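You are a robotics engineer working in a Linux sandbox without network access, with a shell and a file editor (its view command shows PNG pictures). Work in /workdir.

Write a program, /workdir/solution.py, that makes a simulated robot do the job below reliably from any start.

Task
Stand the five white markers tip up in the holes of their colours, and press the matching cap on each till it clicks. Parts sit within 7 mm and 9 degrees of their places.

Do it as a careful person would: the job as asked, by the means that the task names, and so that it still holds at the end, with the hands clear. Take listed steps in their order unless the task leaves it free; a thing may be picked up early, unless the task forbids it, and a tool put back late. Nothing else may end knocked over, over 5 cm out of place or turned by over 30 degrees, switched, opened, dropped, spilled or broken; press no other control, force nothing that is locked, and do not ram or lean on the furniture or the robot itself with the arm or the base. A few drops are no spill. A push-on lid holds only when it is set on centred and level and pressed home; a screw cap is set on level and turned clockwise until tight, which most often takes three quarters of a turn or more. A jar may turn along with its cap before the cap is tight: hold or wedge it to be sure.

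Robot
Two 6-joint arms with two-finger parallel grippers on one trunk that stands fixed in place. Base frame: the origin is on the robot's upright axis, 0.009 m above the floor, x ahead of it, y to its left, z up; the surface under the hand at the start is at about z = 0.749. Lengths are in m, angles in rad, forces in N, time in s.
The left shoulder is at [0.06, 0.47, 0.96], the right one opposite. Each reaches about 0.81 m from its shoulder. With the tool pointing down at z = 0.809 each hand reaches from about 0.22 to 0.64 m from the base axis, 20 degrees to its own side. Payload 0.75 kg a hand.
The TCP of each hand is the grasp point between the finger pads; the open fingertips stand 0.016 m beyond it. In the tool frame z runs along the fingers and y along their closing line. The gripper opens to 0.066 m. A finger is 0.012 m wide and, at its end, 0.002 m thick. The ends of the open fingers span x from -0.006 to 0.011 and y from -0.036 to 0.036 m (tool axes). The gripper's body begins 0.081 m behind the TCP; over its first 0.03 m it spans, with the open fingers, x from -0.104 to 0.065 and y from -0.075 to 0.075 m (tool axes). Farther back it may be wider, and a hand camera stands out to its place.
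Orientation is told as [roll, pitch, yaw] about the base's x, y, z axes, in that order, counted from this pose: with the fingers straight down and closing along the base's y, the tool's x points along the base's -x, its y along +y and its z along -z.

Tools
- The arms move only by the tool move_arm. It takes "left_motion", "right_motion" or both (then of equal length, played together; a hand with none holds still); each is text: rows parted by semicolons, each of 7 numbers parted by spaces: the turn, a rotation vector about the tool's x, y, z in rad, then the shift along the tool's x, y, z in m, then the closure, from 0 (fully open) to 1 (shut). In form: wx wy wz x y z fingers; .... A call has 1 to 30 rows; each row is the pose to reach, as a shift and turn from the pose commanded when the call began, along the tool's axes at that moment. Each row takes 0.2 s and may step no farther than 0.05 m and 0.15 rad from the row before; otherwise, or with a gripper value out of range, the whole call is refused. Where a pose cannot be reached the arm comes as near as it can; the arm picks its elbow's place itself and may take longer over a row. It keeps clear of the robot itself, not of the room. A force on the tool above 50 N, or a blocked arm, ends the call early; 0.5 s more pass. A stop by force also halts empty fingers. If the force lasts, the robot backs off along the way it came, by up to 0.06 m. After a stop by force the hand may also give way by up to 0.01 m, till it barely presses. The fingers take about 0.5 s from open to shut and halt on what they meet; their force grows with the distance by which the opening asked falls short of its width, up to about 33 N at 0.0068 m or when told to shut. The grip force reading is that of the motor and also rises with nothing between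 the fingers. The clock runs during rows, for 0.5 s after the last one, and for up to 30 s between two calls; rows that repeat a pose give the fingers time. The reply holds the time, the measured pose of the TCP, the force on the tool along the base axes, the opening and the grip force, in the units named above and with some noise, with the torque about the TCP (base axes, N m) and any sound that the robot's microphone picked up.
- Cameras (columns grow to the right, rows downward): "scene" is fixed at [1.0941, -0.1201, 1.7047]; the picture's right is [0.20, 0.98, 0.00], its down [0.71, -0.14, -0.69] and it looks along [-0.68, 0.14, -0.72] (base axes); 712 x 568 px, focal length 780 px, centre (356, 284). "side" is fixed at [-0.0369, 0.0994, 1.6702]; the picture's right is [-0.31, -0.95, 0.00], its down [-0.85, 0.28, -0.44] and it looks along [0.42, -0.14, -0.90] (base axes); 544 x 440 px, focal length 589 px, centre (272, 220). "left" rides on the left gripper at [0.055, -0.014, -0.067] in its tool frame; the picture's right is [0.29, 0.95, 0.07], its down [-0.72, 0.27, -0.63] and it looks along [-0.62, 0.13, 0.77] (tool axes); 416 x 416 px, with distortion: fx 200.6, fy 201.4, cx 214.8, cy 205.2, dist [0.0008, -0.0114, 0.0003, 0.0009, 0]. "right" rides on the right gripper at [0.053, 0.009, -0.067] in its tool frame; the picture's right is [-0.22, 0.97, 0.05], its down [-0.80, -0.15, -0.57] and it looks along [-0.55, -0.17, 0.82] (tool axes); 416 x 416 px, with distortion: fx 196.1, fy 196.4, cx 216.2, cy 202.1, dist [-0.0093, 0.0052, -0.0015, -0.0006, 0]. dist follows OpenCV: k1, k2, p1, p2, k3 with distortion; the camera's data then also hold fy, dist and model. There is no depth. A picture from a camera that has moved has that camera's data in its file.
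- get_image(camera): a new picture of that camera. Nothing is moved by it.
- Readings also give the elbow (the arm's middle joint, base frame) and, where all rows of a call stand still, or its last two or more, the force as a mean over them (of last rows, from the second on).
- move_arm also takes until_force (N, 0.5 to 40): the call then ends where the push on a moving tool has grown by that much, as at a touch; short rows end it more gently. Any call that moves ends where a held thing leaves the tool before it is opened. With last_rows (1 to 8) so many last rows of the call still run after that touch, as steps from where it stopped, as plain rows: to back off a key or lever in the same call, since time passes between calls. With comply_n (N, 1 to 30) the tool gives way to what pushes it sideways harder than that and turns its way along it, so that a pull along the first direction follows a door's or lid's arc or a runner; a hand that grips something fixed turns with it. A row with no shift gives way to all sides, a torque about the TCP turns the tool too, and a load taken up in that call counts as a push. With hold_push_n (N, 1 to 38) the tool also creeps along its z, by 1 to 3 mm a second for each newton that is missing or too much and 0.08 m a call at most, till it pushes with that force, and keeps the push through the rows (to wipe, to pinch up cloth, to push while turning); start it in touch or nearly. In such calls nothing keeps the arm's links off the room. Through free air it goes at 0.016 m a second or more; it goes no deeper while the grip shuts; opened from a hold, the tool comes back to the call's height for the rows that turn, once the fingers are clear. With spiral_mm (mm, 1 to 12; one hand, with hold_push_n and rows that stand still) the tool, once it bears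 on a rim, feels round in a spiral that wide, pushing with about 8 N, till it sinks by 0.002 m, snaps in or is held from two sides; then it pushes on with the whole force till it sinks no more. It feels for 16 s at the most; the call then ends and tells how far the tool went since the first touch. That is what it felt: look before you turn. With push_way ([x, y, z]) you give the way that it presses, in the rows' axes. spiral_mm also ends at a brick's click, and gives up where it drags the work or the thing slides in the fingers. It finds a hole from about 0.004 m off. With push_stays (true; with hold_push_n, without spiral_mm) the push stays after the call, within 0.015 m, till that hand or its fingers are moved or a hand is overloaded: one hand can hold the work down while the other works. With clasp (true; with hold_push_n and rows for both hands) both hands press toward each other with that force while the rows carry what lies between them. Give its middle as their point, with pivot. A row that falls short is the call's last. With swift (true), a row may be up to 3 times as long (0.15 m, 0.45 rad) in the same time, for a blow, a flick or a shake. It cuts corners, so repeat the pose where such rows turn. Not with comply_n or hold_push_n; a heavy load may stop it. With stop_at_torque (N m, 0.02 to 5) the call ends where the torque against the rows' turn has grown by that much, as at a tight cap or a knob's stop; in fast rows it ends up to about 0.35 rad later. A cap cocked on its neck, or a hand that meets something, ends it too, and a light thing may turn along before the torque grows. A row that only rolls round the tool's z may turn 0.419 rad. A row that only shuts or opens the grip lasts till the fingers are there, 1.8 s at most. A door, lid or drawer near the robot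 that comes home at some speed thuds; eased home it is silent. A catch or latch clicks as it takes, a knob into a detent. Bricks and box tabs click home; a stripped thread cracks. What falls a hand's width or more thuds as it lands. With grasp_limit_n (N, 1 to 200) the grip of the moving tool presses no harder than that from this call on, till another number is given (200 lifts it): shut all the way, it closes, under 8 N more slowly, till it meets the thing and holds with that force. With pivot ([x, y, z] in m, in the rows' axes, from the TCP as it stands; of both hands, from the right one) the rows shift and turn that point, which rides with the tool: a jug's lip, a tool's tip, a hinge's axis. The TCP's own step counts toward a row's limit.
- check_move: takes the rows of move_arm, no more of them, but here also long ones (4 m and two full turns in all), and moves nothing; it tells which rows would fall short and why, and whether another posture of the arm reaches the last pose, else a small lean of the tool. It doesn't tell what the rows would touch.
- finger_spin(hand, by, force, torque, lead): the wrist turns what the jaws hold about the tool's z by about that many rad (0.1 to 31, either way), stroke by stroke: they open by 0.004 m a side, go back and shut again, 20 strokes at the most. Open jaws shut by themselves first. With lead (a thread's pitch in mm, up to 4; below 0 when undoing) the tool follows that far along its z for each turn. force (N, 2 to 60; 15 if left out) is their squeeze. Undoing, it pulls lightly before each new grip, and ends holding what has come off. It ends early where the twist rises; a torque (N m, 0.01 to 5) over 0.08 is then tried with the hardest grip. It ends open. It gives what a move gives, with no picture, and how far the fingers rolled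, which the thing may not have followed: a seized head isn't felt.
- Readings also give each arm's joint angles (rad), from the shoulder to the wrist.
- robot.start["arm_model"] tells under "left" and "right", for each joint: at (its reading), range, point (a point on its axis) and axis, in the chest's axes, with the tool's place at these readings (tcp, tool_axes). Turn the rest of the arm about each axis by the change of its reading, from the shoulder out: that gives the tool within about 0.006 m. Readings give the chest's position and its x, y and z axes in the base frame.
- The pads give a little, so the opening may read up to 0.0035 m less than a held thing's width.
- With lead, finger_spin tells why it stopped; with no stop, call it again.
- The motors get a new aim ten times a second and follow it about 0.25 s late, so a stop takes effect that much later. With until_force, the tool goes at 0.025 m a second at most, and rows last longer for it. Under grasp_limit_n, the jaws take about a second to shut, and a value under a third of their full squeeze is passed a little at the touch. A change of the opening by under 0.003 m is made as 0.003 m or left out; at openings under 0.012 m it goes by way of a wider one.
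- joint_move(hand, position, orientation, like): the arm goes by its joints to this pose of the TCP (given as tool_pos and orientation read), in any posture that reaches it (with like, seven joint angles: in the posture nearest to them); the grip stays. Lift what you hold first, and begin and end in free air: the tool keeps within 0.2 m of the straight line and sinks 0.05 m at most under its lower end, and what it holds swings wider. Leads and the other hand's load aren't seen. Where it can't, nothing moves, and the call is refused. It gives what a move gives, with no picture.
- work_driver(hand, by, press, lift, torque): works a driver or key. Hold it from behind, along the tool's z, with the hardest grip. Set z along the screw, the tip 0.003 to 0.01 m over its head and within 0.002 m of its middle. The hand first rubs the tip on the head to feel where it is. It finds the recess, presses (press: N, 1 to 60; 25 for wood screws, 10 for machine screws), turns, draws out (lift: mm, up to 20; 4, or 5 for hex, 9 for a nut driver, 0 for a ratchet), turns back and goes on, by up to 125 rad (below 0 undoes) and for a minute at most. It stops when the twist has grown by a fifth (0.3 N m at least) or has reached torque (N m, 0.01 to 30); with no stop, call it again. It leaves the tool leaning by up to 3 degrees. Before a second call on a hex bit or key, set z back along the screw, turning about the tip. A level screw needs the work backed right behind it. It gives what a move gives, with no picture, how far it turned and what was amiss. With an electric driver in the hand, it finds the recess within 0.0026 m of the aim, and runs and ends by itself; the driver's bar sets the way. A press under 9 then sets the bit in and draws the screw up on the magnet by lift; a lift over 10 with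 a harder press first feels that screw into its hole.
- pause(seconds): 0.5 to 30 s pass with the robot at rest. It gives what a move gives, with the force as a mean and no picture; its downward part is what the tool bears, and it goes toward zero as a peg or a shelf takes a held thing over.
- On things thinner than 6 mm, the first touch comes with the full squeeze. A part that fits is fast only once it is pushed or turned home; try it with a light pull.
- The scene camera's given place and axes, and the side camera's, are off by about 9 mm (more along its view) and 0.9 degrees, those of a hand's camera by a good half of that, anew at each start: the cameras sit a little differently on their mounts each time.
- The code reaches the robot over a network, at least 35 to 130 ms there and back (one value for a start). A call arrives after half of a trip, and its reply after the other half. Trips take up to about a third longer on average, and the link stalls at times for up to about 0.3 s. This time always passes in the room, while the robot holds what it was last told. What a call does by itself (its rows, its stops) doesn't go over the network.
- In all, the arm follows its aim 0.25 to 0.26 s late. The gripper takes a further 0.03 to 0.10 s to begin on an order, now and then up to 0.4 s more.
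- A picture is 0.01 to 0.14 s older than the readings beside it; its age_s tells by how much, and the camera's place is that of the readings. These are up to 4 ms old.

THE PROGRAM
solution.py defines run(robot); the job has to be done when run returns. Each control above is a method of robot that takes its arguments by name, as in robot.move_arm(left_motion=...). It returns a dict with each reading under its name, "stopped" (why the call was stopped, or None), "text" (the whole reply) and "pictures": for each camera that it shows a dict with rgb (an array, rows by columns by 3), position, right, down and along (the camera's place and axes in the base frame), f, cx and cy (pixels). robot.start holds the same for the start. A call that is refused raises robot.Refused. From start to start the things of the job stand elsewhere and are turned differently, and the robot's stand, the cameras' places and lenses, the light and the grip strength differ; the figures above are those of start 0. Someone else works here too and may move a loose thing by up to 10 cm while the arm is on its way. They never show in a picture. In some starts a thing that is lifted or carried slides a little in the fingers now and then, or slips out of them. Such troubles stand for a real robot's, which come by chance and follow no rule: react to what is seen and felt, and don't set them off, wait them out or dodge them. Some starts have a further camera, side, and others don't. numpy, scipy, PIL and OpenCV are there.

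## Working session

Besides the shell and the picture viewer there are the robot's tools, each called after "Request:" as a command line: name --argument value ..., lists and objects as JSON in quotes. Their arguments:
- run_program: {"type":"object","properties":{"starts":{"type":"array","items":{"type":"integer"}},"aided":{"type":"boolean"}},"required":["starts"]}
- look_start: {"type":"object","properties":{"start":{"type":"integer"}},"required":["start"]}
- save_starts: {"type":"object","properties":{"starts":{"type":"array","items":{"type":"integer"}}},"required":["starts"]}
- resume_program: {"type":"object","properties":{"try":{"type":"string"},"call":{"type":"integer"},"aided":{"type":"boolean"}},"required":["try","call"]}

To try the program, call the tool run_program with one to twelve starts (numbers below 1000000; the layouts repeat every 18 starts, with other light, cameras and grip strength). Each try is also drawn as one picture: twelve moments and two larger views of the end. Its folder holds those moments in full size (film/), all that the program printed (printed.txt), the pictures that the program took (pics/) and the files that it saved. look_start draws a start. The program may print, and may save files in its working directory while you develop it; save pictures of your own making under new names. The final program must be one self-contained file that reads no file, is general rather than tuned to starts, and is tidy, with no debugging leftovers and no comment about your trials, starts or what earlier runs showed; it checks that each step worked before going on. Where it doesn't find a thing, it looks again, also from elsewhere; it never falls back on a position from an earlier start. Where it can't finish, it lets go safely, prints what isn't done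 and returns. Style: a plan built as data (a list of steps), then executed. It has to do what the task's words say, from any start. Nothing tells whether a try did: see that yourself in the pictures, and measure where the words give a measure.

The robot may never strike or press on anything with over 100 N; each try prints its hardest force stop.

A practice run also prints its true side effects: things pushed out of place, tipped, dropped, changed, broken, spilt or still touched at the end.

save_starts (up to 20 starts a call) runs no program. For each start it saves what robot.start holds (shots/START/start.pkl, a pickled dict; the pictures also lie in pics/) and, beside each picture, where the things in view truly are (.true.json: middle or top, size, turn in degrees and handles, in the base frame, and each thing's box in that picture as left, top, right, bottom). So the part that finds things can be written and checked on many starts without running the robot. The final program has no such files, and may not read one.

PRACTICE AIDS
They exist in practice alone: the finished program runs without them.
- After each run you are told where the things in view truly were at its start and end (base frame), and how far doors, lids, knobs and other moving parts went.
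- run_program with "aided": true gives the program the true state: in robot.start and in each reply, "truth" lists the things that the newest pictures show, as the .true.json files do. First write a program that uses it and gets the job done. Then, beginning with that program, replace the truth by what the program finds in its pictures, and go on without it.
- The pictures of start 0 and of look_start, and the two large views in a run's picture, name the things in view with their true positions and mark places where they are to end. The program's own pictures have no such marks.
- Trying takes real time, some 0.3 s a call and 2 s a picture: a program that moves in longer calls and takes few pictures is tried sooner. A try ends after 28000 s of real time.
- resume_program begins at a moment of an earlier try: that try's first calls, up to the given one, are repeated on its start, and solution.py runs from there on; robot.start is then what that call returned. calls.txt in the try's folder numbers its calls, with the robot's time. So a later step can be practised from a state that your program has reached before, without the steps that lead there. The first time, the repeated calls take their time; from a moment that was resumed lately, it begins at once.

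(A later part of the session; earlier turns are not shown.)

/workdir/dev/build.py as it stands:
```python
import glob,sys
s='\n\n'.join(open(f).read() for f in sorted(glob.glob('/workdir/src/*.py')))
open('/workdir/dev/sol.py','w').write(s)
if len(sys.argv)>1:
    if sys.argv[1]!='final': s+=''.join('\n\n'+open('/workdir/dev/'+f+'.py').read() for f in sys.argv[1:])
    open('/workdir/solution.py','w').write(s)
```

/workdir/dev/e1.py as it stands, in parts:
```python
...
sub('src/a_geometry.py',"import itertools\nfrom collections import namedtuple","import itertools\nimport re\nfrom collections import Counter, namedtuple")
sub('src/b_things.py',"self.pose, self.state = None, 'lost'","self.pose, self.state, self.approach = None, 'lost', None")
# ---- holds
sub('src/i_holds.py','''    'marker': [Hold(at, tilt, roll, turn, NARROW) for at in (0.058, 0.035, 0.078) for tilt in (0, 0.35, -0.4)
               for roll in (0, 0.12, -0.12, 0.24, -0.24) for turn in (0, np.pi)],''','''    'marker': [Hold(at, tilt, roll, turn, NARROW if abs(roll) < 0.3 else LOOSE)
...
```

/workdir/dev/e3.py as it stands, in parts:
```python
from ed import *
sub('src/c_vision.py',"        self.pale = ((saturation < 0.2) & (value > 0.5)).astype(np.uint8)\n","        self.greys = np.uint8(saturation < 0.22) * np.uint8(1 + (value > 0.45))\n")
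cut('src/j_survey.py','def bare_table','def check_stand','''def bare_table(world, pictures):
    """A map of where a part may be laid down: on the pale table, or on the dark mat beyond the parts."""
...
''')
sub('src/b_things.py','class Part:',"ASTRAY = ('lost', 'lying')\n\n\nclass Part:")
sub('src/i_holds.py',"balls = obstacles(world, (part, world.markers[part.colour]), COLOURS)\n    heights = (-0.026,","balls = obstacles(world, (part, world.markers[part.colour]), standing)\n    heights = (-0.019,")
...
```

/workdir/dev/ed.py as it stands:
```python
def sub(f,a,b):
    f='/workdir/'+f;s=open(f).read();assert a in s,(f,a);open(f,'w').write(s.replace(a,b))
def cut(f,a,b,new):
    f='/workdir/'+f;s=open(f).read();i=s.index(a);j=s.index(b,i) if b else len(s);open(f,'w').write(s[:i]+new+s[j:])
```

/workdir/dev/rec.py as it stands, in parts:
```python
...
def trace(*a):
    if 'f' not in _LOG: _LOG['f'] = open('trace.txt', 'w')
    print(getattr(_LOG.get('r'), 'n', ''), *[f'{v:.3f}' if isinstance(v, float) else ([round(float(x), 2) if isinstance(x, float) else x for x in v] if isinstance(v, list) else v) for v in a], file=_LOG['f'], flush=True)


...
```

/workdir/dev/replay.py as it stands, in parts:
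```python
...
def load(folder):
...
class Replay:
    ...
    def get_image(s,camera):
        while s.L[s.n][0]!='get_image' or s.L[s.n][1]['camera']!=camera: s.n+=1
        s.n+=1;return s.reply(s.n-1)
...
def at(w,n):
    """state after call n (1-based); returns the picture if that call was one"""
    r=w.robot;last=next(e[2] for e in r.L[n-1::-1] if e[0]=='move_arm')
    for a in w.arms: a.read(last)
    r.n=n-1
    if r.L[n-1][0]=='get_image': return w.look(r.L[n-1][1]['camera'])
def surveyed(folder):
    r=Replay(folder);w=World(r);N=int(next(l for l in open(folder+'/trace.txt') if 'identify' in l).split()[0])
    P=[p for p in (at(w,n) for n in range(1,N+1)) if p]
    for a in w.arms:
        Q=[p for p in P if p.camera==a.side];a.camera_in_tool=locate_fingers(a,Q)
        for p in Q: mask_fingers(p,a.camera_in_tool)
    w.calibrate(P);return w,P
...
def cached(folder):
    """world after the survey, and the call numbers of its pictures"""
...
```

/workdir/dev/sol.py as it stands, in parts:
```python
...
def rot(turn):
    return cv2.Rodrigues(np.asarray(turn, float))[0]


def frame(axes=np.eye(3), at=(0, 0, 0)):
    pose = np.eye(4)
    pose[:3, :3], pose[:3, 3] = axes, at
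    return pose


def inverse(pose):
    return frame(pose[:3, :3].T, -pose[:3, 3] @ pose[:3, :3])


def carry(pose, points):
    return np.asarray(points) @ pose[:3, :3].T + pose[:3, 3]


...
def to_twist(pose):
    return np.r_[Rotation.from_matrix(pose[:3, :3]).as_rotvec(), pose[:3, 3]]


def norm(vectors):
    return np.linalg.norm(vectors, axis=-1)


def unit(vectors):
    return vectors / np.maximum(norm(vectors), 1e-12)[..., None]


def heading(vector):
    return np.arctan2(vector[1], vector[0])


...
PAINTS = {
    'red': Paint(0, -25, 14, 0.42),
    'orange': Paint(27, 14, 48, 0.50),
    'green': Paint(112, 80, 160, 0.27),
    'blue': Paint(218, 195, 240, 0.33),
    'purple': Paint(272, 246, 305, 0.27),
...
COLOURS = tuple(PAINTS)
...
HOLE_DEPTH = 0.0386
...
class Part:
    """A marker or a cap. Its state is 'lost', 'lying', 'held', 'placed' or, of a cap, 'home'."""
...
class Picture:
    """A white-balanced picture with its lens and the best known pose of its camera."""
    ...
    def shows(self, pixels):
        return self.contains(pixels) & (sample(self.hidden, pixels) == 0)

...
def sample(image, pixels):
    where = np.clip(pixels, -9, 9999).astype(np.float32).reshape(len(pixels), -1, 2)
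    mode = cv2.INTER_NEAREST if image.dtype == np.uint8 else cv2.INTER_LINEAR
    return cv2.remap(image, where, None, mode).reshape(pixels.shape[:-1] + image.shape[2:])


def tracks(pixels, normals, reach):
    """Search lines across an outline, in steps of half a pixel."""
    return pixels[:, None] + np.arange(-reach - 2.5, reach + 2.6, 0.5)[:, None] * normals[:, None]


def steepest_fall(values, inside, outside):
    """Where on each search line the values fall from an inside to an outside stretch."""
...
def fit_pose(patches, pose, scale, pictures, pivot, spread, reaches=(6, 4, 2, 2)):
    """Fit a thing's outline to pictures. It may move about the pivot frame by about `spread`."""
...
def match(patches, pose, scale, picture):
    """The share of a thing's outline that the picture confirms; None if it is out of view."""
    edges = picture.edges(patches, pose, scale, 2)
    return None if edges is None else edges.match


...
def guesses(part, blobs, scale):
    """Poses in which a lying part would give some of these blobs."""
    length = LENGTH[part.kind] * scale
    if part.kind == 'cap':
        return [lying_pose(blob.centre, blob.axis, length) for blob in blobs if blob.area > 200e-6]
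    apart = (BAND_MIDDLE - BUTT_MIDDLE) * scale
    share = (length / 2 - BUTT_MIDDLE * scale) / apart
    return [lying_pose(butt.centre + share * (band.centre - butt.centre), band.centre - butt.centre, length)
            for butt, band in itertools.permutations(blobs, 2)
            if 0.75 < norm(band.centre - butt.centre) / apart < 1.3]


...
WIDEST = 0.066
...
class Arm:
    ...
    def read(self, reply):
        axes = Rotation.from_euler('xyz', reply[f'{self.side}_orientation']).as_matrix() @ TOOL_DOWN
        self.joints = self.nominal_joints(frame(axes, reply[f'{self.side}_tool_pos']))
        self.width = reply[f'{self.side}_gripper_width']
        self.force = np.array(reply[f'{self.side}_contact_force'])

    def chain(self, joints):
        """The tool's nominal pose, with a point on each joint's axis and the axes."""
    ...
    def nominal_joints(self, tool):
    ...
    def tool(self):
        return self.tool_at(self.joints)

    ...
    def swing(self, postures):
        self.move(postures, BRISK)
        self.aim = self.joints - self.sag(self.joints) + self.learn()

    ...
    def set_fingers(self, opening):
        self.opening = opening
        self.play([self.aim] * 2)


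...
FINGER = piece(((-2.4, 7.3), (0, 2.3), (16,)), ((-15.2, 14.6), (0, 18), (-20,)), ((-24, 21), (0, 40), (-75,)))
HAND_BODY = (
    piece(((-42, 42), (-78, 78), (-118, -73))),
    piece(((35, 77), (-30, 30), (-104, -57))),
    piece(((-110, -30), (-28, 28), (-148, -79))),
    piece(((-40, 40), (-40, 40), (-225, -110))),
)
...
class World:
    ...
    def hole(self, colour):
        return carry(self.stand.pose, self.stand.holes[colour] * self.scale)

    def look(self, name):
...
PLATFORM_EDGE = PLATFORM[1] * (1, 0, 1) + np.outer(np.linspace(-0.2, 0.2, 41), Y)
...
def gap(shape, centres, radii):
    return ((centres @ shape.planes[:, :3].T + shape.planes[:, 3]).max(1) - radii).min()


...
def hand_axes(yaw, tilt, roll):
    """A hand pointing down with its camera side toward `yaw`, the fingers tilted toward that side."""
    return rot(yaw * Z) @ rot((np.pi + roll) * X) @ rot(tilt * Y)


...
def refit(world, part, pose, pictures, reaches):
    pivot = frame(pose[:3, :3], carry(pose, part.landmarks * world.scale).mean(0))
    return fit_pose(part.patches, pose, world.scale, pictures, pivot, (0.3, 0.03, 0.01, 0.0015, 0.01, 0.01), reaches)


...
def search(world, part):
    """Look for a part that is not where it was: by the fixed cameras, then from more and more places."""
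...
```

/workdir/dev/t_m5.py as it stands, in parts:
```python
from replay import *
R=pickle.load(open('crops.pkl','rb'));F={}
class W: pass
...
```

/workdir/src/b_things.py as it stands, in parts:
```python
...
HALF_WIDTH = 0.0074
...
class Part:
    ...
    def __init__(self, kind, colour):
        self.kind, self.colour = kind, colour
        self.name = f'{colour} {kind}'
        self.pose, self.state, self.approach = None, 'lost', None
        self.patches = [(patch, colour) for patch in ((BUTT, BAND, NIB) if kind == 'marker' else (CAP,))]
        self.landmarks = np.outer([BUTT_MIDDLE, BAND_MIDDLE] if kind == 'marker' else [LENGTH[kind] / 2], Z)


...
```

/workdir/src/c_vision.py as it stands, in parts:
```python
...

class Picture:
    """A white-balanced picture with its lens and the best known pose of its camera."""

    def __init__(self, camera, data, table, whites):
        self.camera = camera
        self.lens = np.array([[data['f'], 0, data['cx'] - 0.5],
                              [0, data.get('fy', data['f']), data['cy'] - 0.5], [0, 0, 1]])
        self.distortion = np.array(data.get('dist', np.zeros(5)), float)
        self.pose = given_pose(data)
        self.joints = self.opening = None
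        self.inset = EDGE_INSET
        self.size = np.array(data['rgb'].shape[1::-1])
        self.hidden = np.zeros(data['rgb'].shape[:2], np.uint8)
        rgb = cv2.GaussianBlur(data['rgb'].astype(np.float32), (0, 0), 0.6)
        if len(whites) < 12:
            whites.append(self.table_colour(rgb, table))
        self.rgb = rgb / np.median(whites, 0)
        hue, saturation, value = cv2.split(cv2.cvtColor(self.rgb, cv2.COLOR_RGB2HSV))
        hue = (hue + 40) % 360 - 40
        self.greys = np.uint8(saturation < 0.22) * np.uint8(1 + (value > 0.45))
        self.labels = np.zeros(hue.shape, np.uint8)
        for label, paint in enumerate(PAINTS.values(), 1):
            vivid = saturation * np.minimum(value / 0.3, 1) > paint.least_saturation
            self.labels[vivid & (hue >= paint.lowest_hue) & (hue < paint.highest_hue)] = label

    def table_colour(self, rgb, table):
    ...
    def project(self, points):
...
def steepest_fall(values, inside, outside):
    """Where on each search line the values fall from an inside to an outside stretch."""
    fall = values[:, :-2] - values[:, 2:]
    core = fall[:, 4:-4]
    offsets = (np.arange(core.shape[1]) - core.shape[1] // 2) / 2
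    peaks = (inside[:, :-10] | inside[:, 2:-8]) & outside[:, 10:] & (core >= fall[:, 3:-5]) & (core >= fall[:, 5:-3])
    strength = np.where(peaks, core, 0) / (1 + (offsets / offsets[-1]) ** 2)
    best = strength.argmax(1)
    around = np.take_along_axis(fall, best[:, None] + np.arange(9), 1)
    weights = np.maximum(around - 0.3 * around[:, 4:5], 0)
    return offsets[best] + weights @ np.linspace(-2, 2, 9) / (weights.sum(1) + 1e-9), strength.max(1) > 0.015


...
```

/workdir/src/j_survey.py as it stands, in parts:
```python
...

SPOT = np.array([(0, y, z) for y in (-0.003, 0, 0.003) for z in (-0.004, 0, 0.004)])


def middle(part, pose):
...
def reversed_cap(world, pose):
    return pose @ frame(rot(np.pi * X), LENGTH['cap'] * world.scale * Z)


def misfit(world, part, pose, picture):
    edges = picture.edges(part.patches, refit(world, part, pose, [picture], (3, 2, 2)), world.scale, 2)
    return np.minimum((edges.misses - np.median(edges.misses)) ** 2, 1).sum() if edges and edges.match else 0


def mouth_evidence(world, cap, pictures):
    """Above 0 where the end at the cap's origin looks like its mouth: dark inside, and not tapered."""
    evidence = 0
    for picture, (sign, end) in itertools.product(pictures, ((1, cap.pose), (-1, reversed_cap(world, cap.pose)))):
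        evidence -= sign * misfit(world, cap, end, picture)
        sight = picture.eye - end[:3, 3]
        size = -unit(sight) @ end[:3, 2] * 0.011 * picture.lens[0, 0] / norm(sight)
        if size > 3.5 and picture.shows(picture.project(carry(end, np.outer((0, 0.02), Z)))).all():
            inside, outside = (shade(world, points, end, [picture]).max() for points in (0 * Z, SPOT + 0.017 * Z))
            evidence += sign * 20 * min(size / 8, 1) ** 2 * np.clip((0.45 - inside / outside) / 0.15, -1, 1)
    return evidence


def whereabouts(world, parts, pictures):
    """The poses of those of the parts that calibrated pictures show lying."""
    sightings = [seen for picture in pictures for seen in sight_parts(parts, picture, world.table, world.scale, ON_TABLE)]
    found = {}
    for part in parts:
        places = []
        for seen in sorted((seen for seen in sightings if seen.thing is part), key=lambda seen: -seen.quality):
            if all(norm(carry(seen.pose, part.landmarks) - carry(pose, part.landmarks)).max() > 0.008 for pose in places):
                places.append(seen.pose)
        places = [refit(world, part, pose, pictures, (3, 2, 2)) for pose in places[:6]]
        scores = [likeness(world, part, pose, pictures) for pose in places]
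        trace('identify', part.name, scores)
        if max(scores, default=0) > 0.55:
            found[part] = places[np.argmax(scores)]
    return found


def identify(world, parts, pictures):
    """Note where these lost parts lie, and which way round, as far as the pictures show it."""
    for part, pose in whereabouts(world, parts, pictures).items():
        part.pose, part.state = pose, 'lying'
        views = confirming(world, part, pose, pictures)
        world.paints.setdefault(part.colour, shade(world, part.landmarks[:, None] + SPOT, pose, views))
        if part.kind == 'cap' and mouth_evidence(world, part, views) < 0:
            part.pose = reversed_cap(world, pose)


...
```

```bash
cd /workdir/dev && cat > t_m7.py <<'E'
from replay import *
R=pickle.load(open('crops.pkl','rb'));np.set_printoptions(precision=2)
class W: pass
w=W()
def make(k,v0,thr):
    def colour_edges(self, pixels, normals, colour, reach):
        track = tracks(pixels, normals, reach);paint=PAINTS[colour]
        tint = np.cos(np.radians(paint.hue - np.array([0, 120, 240]))) * 2 / 3
        own = sample(self.labels, track) == COLOURS.index(colour) + 1
        rgb=sample(self.rgb, track);h,s,v=cv2.split(cv2.cvtColor(rgb,cv2.COLOR_RGB2HSV));h=(h+40)%360-40
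        faint=(s*np.minimum(v/v0,1)>k*paint.least_saturation)&(h>=paint.lowest_hue)&(h<paint.highest_hue)
        return steepest_fall(rgb @ tint*thr, faint, ~own & self.shows(track))
    return colour_edges
for cfg in ((1,.3,1),(1,.3,2),(.7,.15,1),(.7,.15,2),(.5,.1,2),(.5,.1,3)):
    Picture.colour_edges=make(*cfg);M={'hover':[],'close':[]}
    for f,n,c,pose,kind,p,w.scale,w.table in R:
        if kind=='survey': continue
        cap=Part('cap',c);q=refit(w,cap,pose,[p],(4,2,2));M[kind].append(match(cap.patches,q,w.scale,p))
    print(cfg,*[np.sort(v)[:10] for v in M.values()],np.mean(M['close']))
E
python t_m7.py; cd ..; awk '$1>=326 && $1<=375' runs/013_start117/trace.txt | cut -c1-200; awk '$1>=134 && $1<=150 || $1>=216 && $1<=245' runs/013_start110/trace.txt | cut -c1-220; python - <<'E'
import sys; sys.path.insert(0,'dev')
from replay import *
S,L=load('runs/013_start110')
for n in (141,147,221,228,233): print(n,[l for l in L[n-1][2]['text'].split('\n') if 'reach' in l or 'left_tool' in l or 'left_ori' in l or 'left_joint' in l or 'left_grip' in l])
E
```

```text
(1, 0.3, 1) [0.65 0.68 0.68 0.69 0.7  0.7  0.75 0.75 0.92 0.93] [0.3  0.34 0.39 0.44 0.59 0.6  0.62 0.72 0.73 0.74] 0.9334678411066434
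(1, 0.3, 2) [0.72 0.72 0.73 0.74 0.75 0.77 0.91 0.92 0.93 0.94] [0.39 0.4  0.42 0.73 0.81 0.81 0.82 0.84 0.85 0.86] 0.959203879518
(0.7, 0.15, 1) [0.66 0.66 0.69 0.7  0.71 0.73 0.75 0.76 0.93 0.93] [0.44 0.46 0.51 0.54 0.59 0.6  0.62 0.72 0.75 0.77] 0.9406172294278822
(0.7, 0.15, 2) [0.82 0.83 0.83 0.83 0.84 0.85 0.93 0.94 0.95 0.95] [0.77 0.77 0.78 0.85 0.87 0.88 0.88 0.89 0.9  0.92] 0.9796602057697658
(0.5, 0.1, 2) [0.83 0.83 0.83 0.84 0.84 0.85 0.93 0.94 0.95 0.95] [0.75 0.78 0.83 0.85 0.88 0.88 0.89 0.9  0.9  0.92] 0.9805790462282128
(0.5, 0.1, 3) [0.83 0.83 0.84 0.84 0.85 0.86 0.93 0.94 0.95 0.95] [0.79 0.8  0.84 0.85 0.87 0.89 0.9  0.9  0.91 0.92] 0.981829157485649
326 gripped 0.014 [ 2.6 -1.6  5.3] [ 2.6  0.3 11.1] [20.1  0.4 19.2] [-52.   -0.5 -24.1]
328 load 0.014 [ 20.5   0.   19.2 -24.9] [ 20.7   0.   18.9 -23.6] [ 20.5   0.   19.2 -24.9] [1.0, 0.99] 0.471
332 stand [ 0. -0.  0.] [0.67, 0.77]
332 load 0.014 [ 20.3  -0.   19.2 -24.9] [ 21.1  -0.2  17.9 -23. ] [ 20.3  -0.   19.2 -24.9] [0.82, 0.83] 0.654
332 lean [ -0.2  -0.7 -37.4] [-1.  -0.6 57.3] [0.92]
334 load 0.014 [ 20.4  -0.   19.2 -24.9] [ 21.3  -0.2  17.5 -22.4] [ 20.4  -0.   19.2 -24.9] [0.87, 0.84] 0.834
334 lean [ -0.2   0.4 -36.2] [-3.4 -1.4 57.2] [0.55, 0.72]
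336 probe [ 0.1 -0.7 -3.9] [-0.1  0.3  4.6]
337 over 4.380 [-3.   3.  17.2]
338 FAILED put the orange cap on the orange cap does not go over the tip
344 STEP put the orange cap on
346 stand [0.  0.  0.1] [0.67, 0.75]
346 plan orange cap 1.000 left (0.019, 0.42, 0, 0, 0.024) [1.0, 0.85, 0.72, -0.7, -0.59, -0.51] None
348 take orange cap [-0.3  0.3  0.4] 1.000
350 take orange cap [ 0.4 -0.3  0.3] 1.000
352 gripped 0.014 [-0.4  0.7  4.7] [ 1.2  0.3 11.5] [18.6  0.2 19.6] [-52.    0.1 -24.1]
354 load 0.014 [ 19.1  -0.1  19.7 -24.8] [ 19.   -0.   19.9 -24.6] [ 19.1  -0.1  19.7 -24.8] [1.0, 0.97] 0.237
358 stand [ 0.  -0.   0.1] [0.67, 0.77]
358 load 0.014 [ 19.   -0.1  19.6 -24.8] [ 19.4  -0.2  18.9 -23.9] [ 19.   -0.1  19.6 -24.8] [0.78, 0.79] 0.340
358 lean [ -0.2  -0.2 -36.4] [-2.8 -0.8 57.2] [0.89]
363 load 0.014 [ 19.   -0.1  19.6 -24.8] [ 19.7  -0.2  18.4 -22.8] [ 19.   -0.1  19.6 -24.8] [0.84, 0.8] 0.631
363 lean [ -0.1   0.7 -38. ] [-1.8 -0.9 57.3] [0.86, 0.8]
365 probe [ 0.4  0.5 -5.7] [-1.6  3.2  0.9]
366 over 21.347 [0.  0.5 2.7]
367 STEP press the orange cap till it clicks
369 covered 1.000
371 press 4 [-0.3  1.3  0.1] [ 0.3 -0.5  5.6]
372 press 8 [-0.3  1.4 -0. ] [ 0.1 -0.2  8.2]
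373 press 12 [-0.   0.7 -0.3] [ 1.1 -1.5 11.8]
374 press 16 [ 0.2  0.5 -0.5] [-0.3  0.2 15.5]
375 HEARD heard: snap
375 press 20 [ 0.1 -0.1 -1.3] [ 0.6 -1.  18.8]
136 lean [ -0.   -0.3 -39.7] [-0.5 -0.3 57.3] [0.84]
136 STEP stand the green marker in its hole
138 stand [-0.  0. -0.] [0.91, 0.91]
138 identify green marker []
138 identify purple cap []
138 plan green marker -0.188 right (0.052, 0.42, -0.1, 0, 0.024) [1.0, 0.85, 0.72, 0.22, 0.22, 0.19] ('left', (0.035, 0, 0.12, 3.141592653589793, 0.024), array([291.5, 174.6, 764.5]))
140 take green marker [ 1.6 -1.   0.1] 0.950
141 FAILED stand the green marker in its hole the left arm fell short (out of reach)
141 STEP stand the green marker in its hole
143 stand [-0.  0.  0.] [0.91, 0.91]
143 plan green marker -0.188 right (0.052, 0.42, -0.1, 0, 0.024) [1.0, 0.85, 0.72, 0.22, 0.22, 0.19] ('left', (0.035, 0, -0.12, 0, 0.024), array([291.6, 174.6, 764.5]))
146 take green marker [-1.3  0.7 -0.6] 0.891
147 FAILED stand the green marker in its hole the left arm fell short (out of reach)
147 STEP stand the blue marker in its hole
149 stand [0. 0. 0.] [0.91, 0.91]
149 plan blue marker 1.000 left (0.052, 0.42, 0, 0, 0.024) [1.0, 0.85, 0.72, 0.93, 0.79, 0.67] None
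216 lean [  0.   -0.2 -39.6] [-0.  -0.  57.3] [0.9]
216 STEP stand the green marker in its hole
218 stand [0.1 0.1 0. ] [0.82, 0.8]
218 identify blue cap [0.13, 0.46]
218 plan green marker -0.722 left (0.052, 0.42, -0.1, 0, 0.024) [1.0, 0.85, 0.72, -0.3, -0.2, -0.17] ('left', (0.078, 0, 0.24, 3.141592653589793, 0.024), array([224.1, 220.4, 764.5]))
220 take green marker [ 1.2 -1.1  1.1] 0.891
221 FAILED stand the green marker in its hole the left arm fell short (out of reach)
222 STEP stand the green marker in its hole
224 stand [-0. -0.  0.] [0.82, 0.8]
224 plan green marker -0.722 left (0.052, 0.42, -0.1, 0, 0.024) [1.0, 0.85, 0.72, -0.3, -0.2, -0.17] ('left', (0.078, 0, -0.24, 0, 0.024), array([224.4, 220.3, 764.5]))
227 take green marker [-0.7  0.8  0.1] 0.714
228 FAILED stand the green marker in its hole the left arm fell short (out of reach)
228 STEP stand the green marker in its hole
230 stand [0. 0. 0.] [0.82, 0.8]
230 plan green marker -0.722 left (0.052, 0.42, -0.1, 0, 0.024) [1.0, 0.85, 0.72, -0.3, -0.2, -0.17] ('left', (0.078, 0, -0.12, 0, 0.024), array([224.3, 220.4, 764.5]))
232 take green marker [-0.2  0.2  0.1] 0.833
233 FAILED stand the green marker in its hole the left arm fell short (out of reach)
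233 STEP stand the green marker in its hole
235 stand [-0.  0.  0.] [0.82, 0.8]
235 plan green marker -0.722 left (0.052, 0.42, -0.1, 0, 0.024) [1.0, 0.85, 0.72, -0.3, -0.2, -0.17] ('left', (0.035, 0, -0.24, 0, 0.024), array([242.1, 256.4, 764.5]))
237 take green marker [-0.3 -0.5 -1.5] 0.865
239 take green marker [-0.6  0.8 -0.5] 0.812
241 gripped 0.015 [-0.4  0.8  5.2] [ 3.4  0.9 12.3] [39.5  0.9 13. ] [-57.3  -0.1  -1.1]
243 load 0.014 [39.9  0.1 12.9 -1.1] [40.5 -0.1 11.2 -2.8] [40.5 -0.1 11.2 -2.8] [0.54, 0.9] 6.937
141 ['left_tool_pos: [0.2162, 0.2196, 0.8083]', 'left_orientation: [-0.114, -0.045, -1.429]', 'left_gripper_width: 0.0245', 'left_joint angles: [0.93, 0.185, 0.0, 2.299, 0.192, 0.684, -0.654]', "left hand out of reach, approached as far as the arm can: row 6 (row 6: the arm would meet the robot's body; short by 0.005 m and 0.0 rad)"]
147 ['left_tool_pos: [0.2137, 0.2282, 0.8183]', 'left_orientation: [0.118, 0.033, 1.716]', 'left_gripper_width: 0.0245', 'left_joint angles: [0.922, 0.141, 0.0, 2.314, 0.183, 0.723, 2.494]', "left hand out of reach, approached as far as the arm can: row 5 (row 5: the arm would meet the robot's body; short by 0.006 m and 0.0 rad)"]
221 ['left_tool_pos: [0.214, 0.2641, 0.8039]', 'left_orientation: [-0.232, -0.042, -1.417]', 'left_gripper_width: 0.0239', 'left_joint angles: [0.766, 0.161, 0.0, 2.386, 0.316, 0.73, -0.908]', "left hand out of reach, approached as far as the arm can: row 8 (row 8: the arm would meet the robot's body; short by 0.005 m and 0.0 rad)"]
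228 ['left_tool_pos: [0.2125, 0.271, 0.8115]', 'left_orientation: [0.227, 0.035, 1.718]', 'left_gripper_width: 0.0239', 'left_joint angles: [0.757, 0.124, 0.0, 2.4, 0.293, 0.756, 2.243]', "left hand out of reach, approached as far as the arm can: row 5 (row 5: the arm would meet the robot's body; short by 0.006 m and 0.0 rad)"]
233 ['left_tool_pos: [0.2086, 0.2694, 0.8325]', 'left_orientation: [0.112, 0.045, 1.712]', 'left_gripper_width: 0.0239', 'left_joint angles: [0.84, 0.0, 0.0, 2.438, 0.176, 0.733, 2.416]', "left hand out of reach, approached as far as the arm can: row 2 (row 2: the arm would meet the robot's body; short by 0.004 m and 0.0 rad)"]
```

```bash
cd /workdir/dev && python - <<'E'
from replay import *
S,L=load('../runs/013_start110');w=World(Replay('../runs/013_start110'));a=w.arms[0]
for n in (141,147,221,228,233,238,240,241):
    r=L[n-1][2];a.read(r);tool=a.chain(a.joints)[0];e=carry(inverse(tool),PLATFORM_EDGE+tool[1,3]*Y)
    print(n,tool[:3,3]*1e3,[round(1e3*gap(FINGER,np.c_[e[:,0],abs(e[:,1])-o/2,e[:,2]],0),1) for o in (.024,.044,.066)],[round(1e3*gap(s,e,0),1) for s in HAND_BODY])
print()
for f in sorted(glob.glob('../runs/01[1-3]*')):
    S,L=load(f);w=World(Replay(f));best=[]
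    for n,(name,kw,r) in enumerate(L,1):
        if name!='move_arm' or 'out of reach' in r['text']: continue
        for a in w.arms:
            if a.side+'_motion' in kw and r[a.side+'_tool_pos'][0]<.28:
                a.read(r);tool=a.chain(a.joints)[0];e=carry(inverse(tool),PLATFORM_EDGE+tool[1,3]*Y)
                best.append(([round(1e3*gap(FINGER,np.c_[e[:,0],abs(e[:,1])-o/2,e[:,2]],0),1) for o in (a.width,.066)],n))
    print(f[-12:],sorted(best)[:3])
E
```

```text
141 [216.2 219.6 808.3] [12.3, 4.5, -4.2] [42.2, 25.0, 51.8, 76.8]
147 [213.7 228.2 818.3] [12.7, 4.9, -3.7] [52.4, 40.6, 54.4, 87.4]
221 [214.  264.1 803.9] [14.0, 6.3, -2.3] [42.2, 24.8, 52.9, 76.3]
228 [212.5 271.  811.5] [13.7, 5.9, -2.7] [49.2, 39.2, 50.5, 83.9]
233 [208.6 269.4 832.5] [13.3, 5.1, -4.0] [63.6, 53.0, 65.4, 98.8]
238 [217.3 226.2 792.7] [15.8, 6.7, -2.2] [32.5, 29.0, 33.5, 67.4]
240 [218.9 228.4 775.8] [13.5, 5.1, -3.6] [17.6, 32.9, 18.8, 52.6]
241 [219.2 228.7 775.5] [13.6, 5.4, -3.4] [17.4, 33.2, 18.6, 52.3]

011_start111 []
011_start114 [([29.0, 12.1], 156), ([29.1, 12.4], 157), ([29.5, 12.8], 158)]
011_start118 [([20.5, 12.1], 825), ([20.9, 12.3], 823), ([21.0, 12.5], 826)]
011_start121 [([25.8, 22.8], 97), ([30.9, 23.1], 96), ([58.2, 39.3], 158)]
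012_start109 []
012_start112 []
012_start118 [([18.2, 12.0], 469), ([18.5, 12.7], 468), ([21.0, 12.0], 471)]
012_start119 []
013_start110 [([6.0, -2.7], 231), ([9.2, 2.6], 144), ([9.7, 1.2], 226)]
013_start113 []
013_start115 []
013_start116 []
013_start117 []
013_start120 []
```

```bash
cd /workdir && cat > dev/e6.py <<'E'
def run(robot):
    w=World(robot);a=w.arms[0];a.swing([a.nominal_joints(frame(hand_axes(np.pi/2,0,0),(.3,.24,.9)))])
    first=True
    for o in (.066,.044,.024,0):
        a.set_fingers(o);a.set_fingers(o)
        for roll in (0,.24,-.24,.42,-.42):
            tools=[frame(hand_axes(np.pi/2,0,roll),(x,.24,.776)) for x in np.r_[.3,np.linspace(.26,.19,29)]]
            origin=inverse(a.chain(a.aim)[0])
            r=robot.check_move(left_motion='; '.join(' '.join(f'{v:.5f}' for v in (*to_twist(origin@t),1-o/WIDEST)) for t in tools))
            if first: print(r['text'][:500]);first=False
            k=int(re.search(r'rows? (\d+)',r['text']).group(1));tool=tools[k-1];e=carry(inverse(tool),PLATFORM_EDGE+tool[1,3]*Y)
            print(o,roll,round(tool[0,3],4),[round(1e3*float(gap(FINGER,np.c_[e[:,0],abs(e[:,1])-q/2,e[:,2]],0)),1) for q in (o,.066)],[round(1e3*float(gap(s,e,0)),1) for s in HAND_BODY])
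E
python dev/build.py rec e6
```

```text
(no output)
```

Request:
run_program --starts '[110]'

```text
start 110: the program crashed; ended at 14 s after 26 calls; force stops 0; side effects: none; picture: runs/015_start110/film.png
truly, at the start (base frame, m): marker stand middle [0.4, 0.188, 0.781], turned -84.0 degrees; red brush marker middle [0.359, 0.041, 0.765], turned -85.0 degrees; orange brush marker middle [0.368, -0.01, 0.765], turned 82.0 degrees; green brush marker middle [0.214, 0.258, 0.765], turned 8.0 degrees; blue brush marker middle [0.341, 0.423, 0.765], turned -99.0 degrees; purple brush marker middle [0.328, 0.324, 0.765], turned -70.0 degrees; red marker cap middle [0.269, 0.099, 0.765], turned -90.0 degrees; orange marker cap middle [0.312, -0.056, 0.765], turned -35.0 degrees; green marker cap middle [0.333, 0.223, 0.765], turned -54.0 degrees; blue marker cap middle [0.229, 0.147, 0.765], turned 159.0 degrees; purple marker cap middle [0.283, 0.202, 0.765], turned 10.0 degrees; flower print scrap middle [0.507, 0.466, 0.76], turned -147.0 degrees; cassette middle [0.39, -0.213, 0.766], turned -22.0 degrees; light yellow fine end cap middle [0.565, 0.463, 0.768], turned -137.0 degrees; sky blue brush end cap middle [0.418, 0.638, 0.765], turned 4.0 degrees; trial print card middle [0.546, 0.521, 0.76], turned -11.0 degrees
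truly, at the end (base frame, m): marker stand middle [0.4, 0.188, 0.781], turned -84.0 degrees; red brush marker middle [0.359, 0.041, 0.765], turned -85.0 degrees; orange brush marker middle [0.368, -0.01, 0.765], turned 82.0 degrees; green brush marker middle [0.214, 0.258, 0.765], turned 8.0 degrees; blue brush marker middle [0.341, 0.423, 0.765], turned -99.0 degrees; purple brush marker middle [0.328, 0.324, 0.765], turned -70.0 degrees; red marker cap middle [0.269, 0.099, 0.765], turned -90.0 degrees; orange marker cap middle [0.312, -0.056, 0.765], turned -35.0 degrees; green marker cap middle [0.333, 0.223, 0.765], turned -54.0 degrees; blue marker cap middle [0.229, 0.147, 0.765], turned 159.0 degrees; purple marker cap middle [0.283, 0.202, 0.765], turned 10.0 degrees; flower print scrap middle [0.507, 0.466, 0.76], turned -147.0 degrees; happy easter strip middle [0.611, 0.218, 0.76], turned -128.0 degrees; grid paper middle [0.615, 0.247, 0.76], turned -88.0 degrees; cassette middle [0.39, -0.213, 0.766], turned -22.0 degrees; light yellow fine end cap middle [0.565, 0.463, 0.768], turned -137.0 degrees
left hand would fall short: row 12, 13, 14, 15, 16, 17, 18, 19, 20, 21, 22, 23, 24, 25, 26, 27, 28, 29, 30 (row 12: the arm would meet the robot's body; short by 0.004 m and 0.0 rad; no clear posture reaches the last pose from here)
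0.066 0 0.235 [-3.3, -3.3] [9.0, 35.0, 37.0, 46.0]
0.066 0.24 0.2225 [3.1, 3.1] [23.3, 36.2, 38.2, 60.3]
0.066 -0.24 0.26 [8.6, 8.6] [-5.8, 42.2, 44.2, 32.2]
0.066 0.42 0.215 [7.6, 7.6] [32.9, 37.2, 39.2, 69.9]
0.066 -0.42 0.26 [20.1, 20.1] [-21.9, 26.1, 28.1, 16.1]
0.044 0 0.2225 [-4.7, -11.0] [9.0, 22.5, 24.5, 46.0]
0.044 0.24 0.21 [0.9, -9.3] [20.3, 24.1, 26.3, 57.3]
0.044 -0.24 0.26 [8.6, 8.6] [-5.8, 42.2, 44.2, 32.2]
0.044 0.42 0.2025 [5.3, -4.9] [27.8, 25.8, 33.8, 64.8]
0.044 -0.42 0.26 [20.1, 20.1] [-21.9, 26.1, 28.1, 16.1]
0.024 0 0.215 [-2.4, -11.0] [9.0, 15.0, 17.0, 46.0]
0.024 0.24 0.2 [0.3, -11.4] [18.0, 14.4, 24.0, 55.0]
0.024 -0.24 0.26 [15.6, 8.6] [-5.8, 42.2, 44.2, 32.2]
0.024 0.42 0.195 [7.1, -12.4] [24.8, 18.9, 30.8, 61.8]
0.024 -0.42 0.26 [20.1, 20.1] [-21.9, 26.1, 28.1, 16.1]
0 0 0.2 [-5.2, 3.0] [9.0, -0.0, 15.0, 46.0]
Traceback (most recent call last):
  File "solution.py", line 1740, in run
    k=int(re.search(r'rows? (\d+)',r['text']).group(1));tool=tools[k-1];e=carry(inverse(tool),PLATFORM_EDGE+tool[1,3]*Y)
          ^^^^^^^^^^^^^^^^^^^^^^^^^^^^^^^^^^^^^^^^^
AttributeError: 'NoneType' object has no attribute 'group'
```

```bash
cd /workdir && cat > solution.py <<'E'
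import pickle
def run(robot):
    pickle.dump([robot.get_image(camera=c) for c in ('right','scene','side')],open('p.pkl','wb'))
E
```

```text
(no output)
```

Request:
resume_program --try "013_start116" --call 356

```text
start 116: the program ran to its end; ended at 501 s after 3 calls; force stops 0; side effects: brush marker green cap is still touched; picture: runs/016_start116/film.png
truly, at the start (base frame, m): marker stand middle [0.451, -0.152, 0.784], turned -92.0 degrees; red brush marker middle [0.44, -0.013, 0.768], turned 84.0 degrees; orange brush marker middle [0.404, 0.106, 0.768], turned -64.0 degrees; green brush marker middle [0.4, -0.353, 0.768], turned -105.0 degrees; blue brush marker middle [0.346, -0.109, 0.768], turned 162.0 degrees; purple brush marker middle [0.396, -0.298, 0.768], turned 93.0 degrees; red marker cap middle [0.304, 0.061, 0.768], turned -155.0 degrees; orange marker cap middle [0.315, -0.264, 0.768], turned 145.0 degrees; green marker cap middle [0.308, -0.2, 0.768], turned 18.0 degrees; blue marker cap middle [0.383, -0.217, 0.768], turned -97.0 degrees; purple marker cap middle [0.398, -0.141, 0.768], turned -91.0 degrees; sky blue brush end cap middle [0.563, 0.264, 0.768], turned -7.0 degrees; flower print scrap middle [0.617, 0.077, 0.763], turned -158.0 degrees; slate grey brush end cap middle [0.613, 0.255, 0.768], turned 0.0 degrees; sky blue marker middle [0.569, 0.307, 0.768], turned -7.0 degrees; trial print card middle [0.666, 0.123, 0.763], turned -22.0 degrees
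truly, at the end (base frame, m): marker stand middle [0.451, -0.151, 0.784], turned -92.0 degrees; red brush marker middle [0.454, -0.073, 0.832], turned -106.0 degrees; orange brush marker middle [0.453, -0.112, 0.832], turned -92.0 degrees; green brush marker middle [0.454, -0.151, 0.832], turned -91.0 degrees; blue brush marker middle [0.45, -0.19, 0.832], turned -89.0 degrees; purple brush marker middle [0.449, -0.229, 0.832], turned -92.0 degrees; red marker cap middle [0.304, 0.061, 0.768], turned -155.0 degrees; orange marker cap middle [0.453, -0.112, 0.883], turned 177.0 degrees; green marker cap middle [0.444, -0.149, 0.894], turned 179.0 degrees; blue marker cap middle [0.383, -0.217, 0.768], turned -97.0 degrees; purple marker cap middle [0.398, -0.141, 0.768], turned -91.0 degrees; happy easter strip middle [0.671, -0.187, 0.763], turned -140.0 degrees; grid paper middle [0.681, -0.16, 0.763], turned -99.0 degrees; flower print scrap middle [0.617, 0.077, 0.763], turned -158.0 degrees; grey craft mat middle [0.741, -0.145, 0.762], turned -94.0 degrees; light yellow marker middle [0.712, -0.001, 0.77], turned 32.0 degrees
```

```bash
cd /workdir/dev && cat > t_coax.py <<'E'
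from replay import *
def off(w,p,marker,cap,grasp,tool):
    foot=w.hole(marker.colour)-HOLE_DEPTH*w.scale*Z;c=tool@grasp
    axes=rot(np.cross(Z,unit(c[:3,3]-foot)))@rot(heading(tool[:3,2])*Z);pose=frame(axes,foot)
    pose=fit_pose(marker.patches[1:2],pose,w.scale,[p],pose,(.05,.05,.3,.001,.001,.002),(20,12,8,4,2,2))
    return carry(inverse(pose),c[:3,3])*1e3,match(marker.patches[1:2],pose,w.scale,p)
w,_=cached('../runs/013_start116');at(w,356);a=w.arms[1]
d=pickle.load(open('../runs/016_start116/p.pkl','rb'))[0];w.robot.get_image=lambda camera:d;p=w.look('right')
g=frame(at=(.0229,-.0007,.0139));print(off(w,p,w.markers['green'],0,g,a.tool))
cv2.imwrite('v.png',cv2.resize(np.clip(p.rgb[...,::-1]*220,0,255).astype(np.uint8),None,fx=1.5,fy=1.5))
for f in sorted(glob.glob('../runs/01[23]*')):
    w,_=cached(f);L=[l for l in open(f+'/trace.txt')];o=[]
    for i,l in enumerate(L):
        t=l.split()
        if t[1]=='load': g=frame(at=np.array(re.findall(r'\[(.*?)\]',l)[2].split(),float)[:3]/1e3)
        if t[1]=='STEP' and t[2]=='press': c=t[4]
        if t[1]=='covered':
            p=at(w,int(t[0]));r=off(w,p,w.markers[c],0,g,w.cameras[p.camera].tool);o.append(np.r_[r[0][:2],r[1]*10])
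    print(f[-8:],*o)
E
rm -f v.png; python t_coax.py
```

```text
(array([-10.7,   0.4, 108.5]), 0.8813559322033898)
start109 [ 1.1 -0.   9.3] [0.3 0.6 9.9] [1.5 0.9 8.8] [ 1.4 -2.2  9.5] [-0.6  0.4  9.2]
start112 [-0.1 -0.6  9.7] [ 0.6 -0.   9.5] [-1.7  1.1  8.9] [ 1.9 -0.9  9.4] [ 0.7 -0.5  9.8]
start118 [-0.6  0.4  9.8] [-2.  -0.3  9.7] [3.6 1.1 5.9] [-2.8  2.   9.6] [3.2 0.4 9.1]
start119 [3.  0.3 7. ] [6.1 0.9 6.7] [ 3.  -0.5  7.5] [0.6 0.1 9.9] [ 0.9 -1.5  8.9]
start110 [ 0.5 -0.7  9.7] [-0.4  1.4  8.3] [ 1.8 -0.9  9.4] [-0.5 -1.3  9.9] [2.2 1.5 9.6]
start113 [-1.   0.5  9.6] [-0.6  0.5  9.2] [ 3.6 -0.7  8.6] [ 0.6 -0.3  9.2] [-1.1 -0.8  9.4]
start115 [ 2.  -0.2  9.8] [ 2.2 -1.4  9.2] [4.7 0.7 9. ] [ 5.3 -0.6  9.2] [-2.7 -0.   9.5]
start116 [ 2.2 -1.3  7.7] [-1.2  1.2  9.3] [-1.  -0.5  9.5] [-0.5  0.1  9.8] [5.5 0.5 6.9]
start117 [ 0.5  1.  10. ] [-1.2  0.2  8.6] [ 0.9 -0.4  9.8] [1.4 1.3 9.5]
start120 [0.9 0.  9.8] [-0.5  0.9  9.7] [-0.8 -0.4  8.1] [-0.2  1.4  9.5] [1.3 0.6 9.8]
```

View /workdir/dev/v.png

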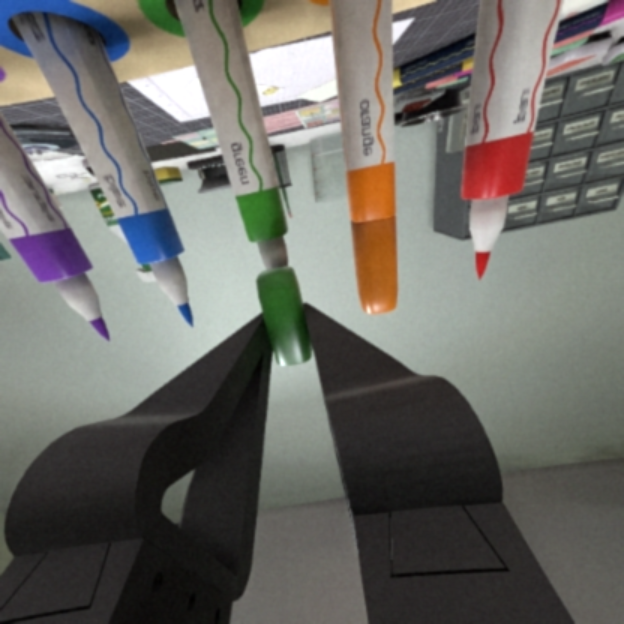

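```bash
cd /workdir && python - <<'E'
import sys; sys.path.insert(0,'dev')
from ed import *
sub('src/c_vision.py','''        self.labels = np.zeros(hue.shape, np.uint8)
        for label, paint in enumerate(PAINTS.values(), 1):
            vivid = saturation * np.minimum(value / 0.3, 1) > paint.least_saturation
            self.labels[vivid & (hue >= paint.lowest_hue) & (hue < paint.highest_hue)] = label
''','''        self.labels = colour_labels(hue, saturation * np.minimum(value / 0.3, 1))
        self.faint_labels = colour_labels(hue, saturation * np.minimum(value / 0.15, 1) / 0.7)
''')
sub('src/c_vision.py','''class Picture:
''','''def colour_labels(hue, vividness):
    """For each pixel, the number of the paint that it shows, or 0."""
    labels = np.zeros(hue.shape, np.uint8)
    for label, paint in enumerate(PAINTS.values(), 1):
        labels[(vividness > paint.least_saturation) & (hue >= paint.lowest_hue) & (hue < paint.highest_hue)] = label
    return labels


class Picture:
''')
sub('src/c_vision.py','''        own = sample(self.labels, track) == COLOURS.index(colour) + 1
        return steepest_fall(sample(self.rgb, track) @ tint, own, ~own & self.shows(track))
''','''        vivid, faint = (sample(image, track) == COLOURS.index(colour) + 1 for image in (self.labels, self.faint_labels))
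        return steepest_fall(sample(self.rgb, track) @ tint, faint, ~vivid & self.shows(track))
''')
sub('src/c_vision.py','strength.max(1) > 0.015','strength.max(1) > 0.008')
cut('src/j_survey.py','def mouth_evidence','def whereabouts','''def hollowness(world, end, picture):
    """Above 0 where a picture shows a dark opening in this end of a cap, below 0 where it shows none."""
    sight = picture.eye - end[:3, 3]
    facing = -unit(sight) @ end[:3, 2]
    size = facing * 0.011 * picture.lens[0, 0] / norm(sight)
    if facing < 0.47 or size < 3 or not picture.shows(picture.project(carry(end, np.outer((-0.004, 0.02), Z)))).all():
        return 0
    up = unit(unit(sight) + facing * end[:3, 2])
    face, wall = (sample(picture.rgb, picture.project(points)).min(1) + 0.005
                  for points in (end[:3, 3] + np.outer(np.linspace(-0.002, 0.005, 11), up),
                                 carry(end, SPOT + 0.015 * Z) + HALF_WIDTH * up))
    return 12 * min(size / 6, 1) ** 2 * np.clip(2.5 * np.log(0.4 * np.median(wall) / face.min()), -1, 1.5)


def weigh_ends(world, cap, pictures):
    """Add up what speaks for either end being the mouth, which is hollow and not tapered. Put the origin there."""
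    for picture, (sign, end) in itertools.product(pictures, ((1, cap.pose), (-1, reversed_cap(world, cap.pose)))):
        cap.certainty += sign * (hollowness(world, end, picture) - misfit(world, cap, end, picture))
    trace('ends', cap.name, cap.certainty)
    if cap.certainty < 0:
        cap.pose = reversed_cap(world, cap.pose)
    cap.certainty = min(abs(cap.certainty), 2 * SURE)


''')
sub('src/j_survey.py','def hollowness(world, end','def hollowness(end');sub('src/j_survey.py','hollowness(world, end','hollowness(end')
sub('src/j_survey.py','''        part.pose, part.state = pose, 'lying'
''','''        part.pose, part.state, part.certainty = pose, 'lying', 0
''')
sub('src/j_survey.py','''        if part.kind == 'cap' and mouth_evidence(world, part, views) < 0:
            part.pose = reversed_cap(world, pose)
''','''        if part.kind == 'cap':
            weigh_ends(world, part, views)
''')
sub('src/j_survey.py','''for z in (-0.004, 0, 0.004)])
''','''for z in (-0.004, 0, 0.004)])
SURE = 16
''')
sub('src/b_things.py','''        self.pose, self.state, self.approach = None, 'lost', None
''','''        self.pose, self.state = None, 'lost'
        self.certainty, self.approach = 0, None
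''')
E
python dev/build.py; cd dev; cat > t_id.py <<'E'
from replay import *
for f in sorted(glob.glob('/workdir/runs/'+sys.argv[1])):
    w,P=surveyed(f);o=[];e=[]
    sol.trace=lambda *a:(o.append(np.round(100*np.array(sorted(a[2])[::-1][:2])).astype(int)) if a[0]=='identify' else e.append(round(abs(a[2]))) if a[0]=='ends' else 0)
    for parts in (w.markers,w.caps): identify(w,parts.values(),P)
    v,_=cached(f)
    print(f[-12:],*o[5:],min(x[0] for x in o[:5]),[int(k*np.sign(w.caps[c].pose[:3,2]@v.caps[c].pose[:3,2])) for k,c in zip(e,COLOURS)],'%.1f %.4f'%((w.table-v.table)*1e3,w.scale-v.scale),'%.1f'%max(1e3*norm(p.pose[:3,3]-q.pose[:3,3]) for p,q in zip(w.parts,v.parts)),flush=True)
    sol.trace=lambda *a:0
E
(python t_id.py '01[12]*' > a.txt &  python t_id.py '013*' > b.txt; wait; cat a.txt b.txt); grep -h identify ../runs/013_start1{10,17,20}/trace.txt | grep cap | head -30
```

```text
011_start111 [92 38] [92 81] [95 40] [89 25] [95 12] 88 [59, 32, 24, 47, 40] -0.0 0.0001 0.8
011_start114 [86  0] [97  0] [87 31] [92 40] [88 27] 78 [54, 38, 52, 62, 52] -0.0 0.0001 0.3
011_start118 [88 23] [83 51] [91 72] [86 39] [88 58] 84 [52, 33, 3, 23, 23] 0.0 -0.0001 0.3
011_start121 [98 41] [93 20] [88 52] [97 42] [ 93 -20] 87 [16, 5, 71, 45, 8] -0.1 -0.0000 0.1
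012_start109 [66 17] [91 45] [98 43] [82 45] [96 45] 90 [54, 38, 88, 72, 78] 0.0 0.0001 0.5
012_start112 [94 42] [87 34] [ 94 -40] [98 38] [97 25] 84 [36, 51, 25, 19, 51] -0.0 0.0000 0.6
012_start118 [83 19] [83 44] [93 59] [81 35] [91 54] 83 [29, 40, 4, 31, 27] -0.0 0.0000 2.2
012_start119 [89  7] [90  1] [86 16] [88 21] [84 44] 86 [89, 103, 24, 23, 54] -0.0 0.0000 0.4
013_start110 [95 20] [95 42] [86 23] [89 44] [93 60] 89 [76, 46, 121, 55, 89] 0.1 -0.0000 1.1
013_start113 [88 51] [92 34] [86 11] [91 31] [96 10] 85 [102, 21, 49, 4, 129] 0.0 -0.0001 0.1
013_start115 [94 12] [ 86 -16] [85 -8] [84 16] [83 32] 91 [64, 53, 49, 10, 85] -0.0 0.0001 0.2
013_start116 [95 11] [91 44] [90 55] [81 31] [ 92 -30] 82 [19, 23, 33, 141, 112] -0.0 -0.0001 1.1
013_start117 [93 37] [98 33] [90 17] [81 37] [ 92 -41] 85 [23, 42, 41, 87, 65] -0.1 0.0000 0.5
013_start120 [82 14] [91 52] [90 50] [94 39] [ 95 -14] 85 [24, 54, 67, 77, 58] -0.0 -0.0000 0.1
63 identify red cap [0.93, 0.13, -0.26, 0.13, -0.26, -0.12]
63 identify orange cap [0.95, 0.03, 0.0, -1.33]
63 identify green cap [0.87]
63 identify blue cap [0.9, 0.19, 0.29, 0.29, 0.21, 0]
63 identify purple cap [0.92, 0.59, 0.4, -0.43, -0.48, 0]
100 identify orange cap [0.24, 0.27]
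138 identify purple cap []
218 identify blue cap [0.13, 0.46]
65 identify red cap [0.94, 0.13, 0, -0.26]
65 identify orange cap [0.97, 0.26, 0.14, 0.02, -0.03]
65 identify green cap [0.88, 0]
65 identify blue cap [0.16, 0.8, -0.8, 0.14, -0.86]
65 identify purple cap [0.91, -0.43, -0.49, 0]
269 identify red cap [0.89]
271 identify red cap [0.89]
424 identify blue cap [0.36, 0.88]
426 identify blue cap [0.91, 0.36]
495 identify blue cap [0.37, 0.93]
497 identify blue cap [0.37, 0.88]
507 identify blue cap [0.94, 0.36]
509 identify blue cap [0.84, 0.36]
521 identify blue cap [0.36, 0.89]
523 identify blue cap [0.41, 0.9, 0.09]
62 identify red cap [0.83, -0.41, -0.11, -0.4, -0.43, -0.2]
62 identify orange cap [0.41, 0.94, 0.52, 0.36, 0.24, -0.31]
62 identify green cap [0.89, 0.52]
62 identify blue cap [0.94, -0.48, -0.45, 0.32, -0.22, -0.34]
62 identify purple cap [0.93, -0.26, -0.16, -0.16]
92 identify blue cap [0.42, 0, 0, 0]
188 identify blue cap [0.41, 0, 0]
```

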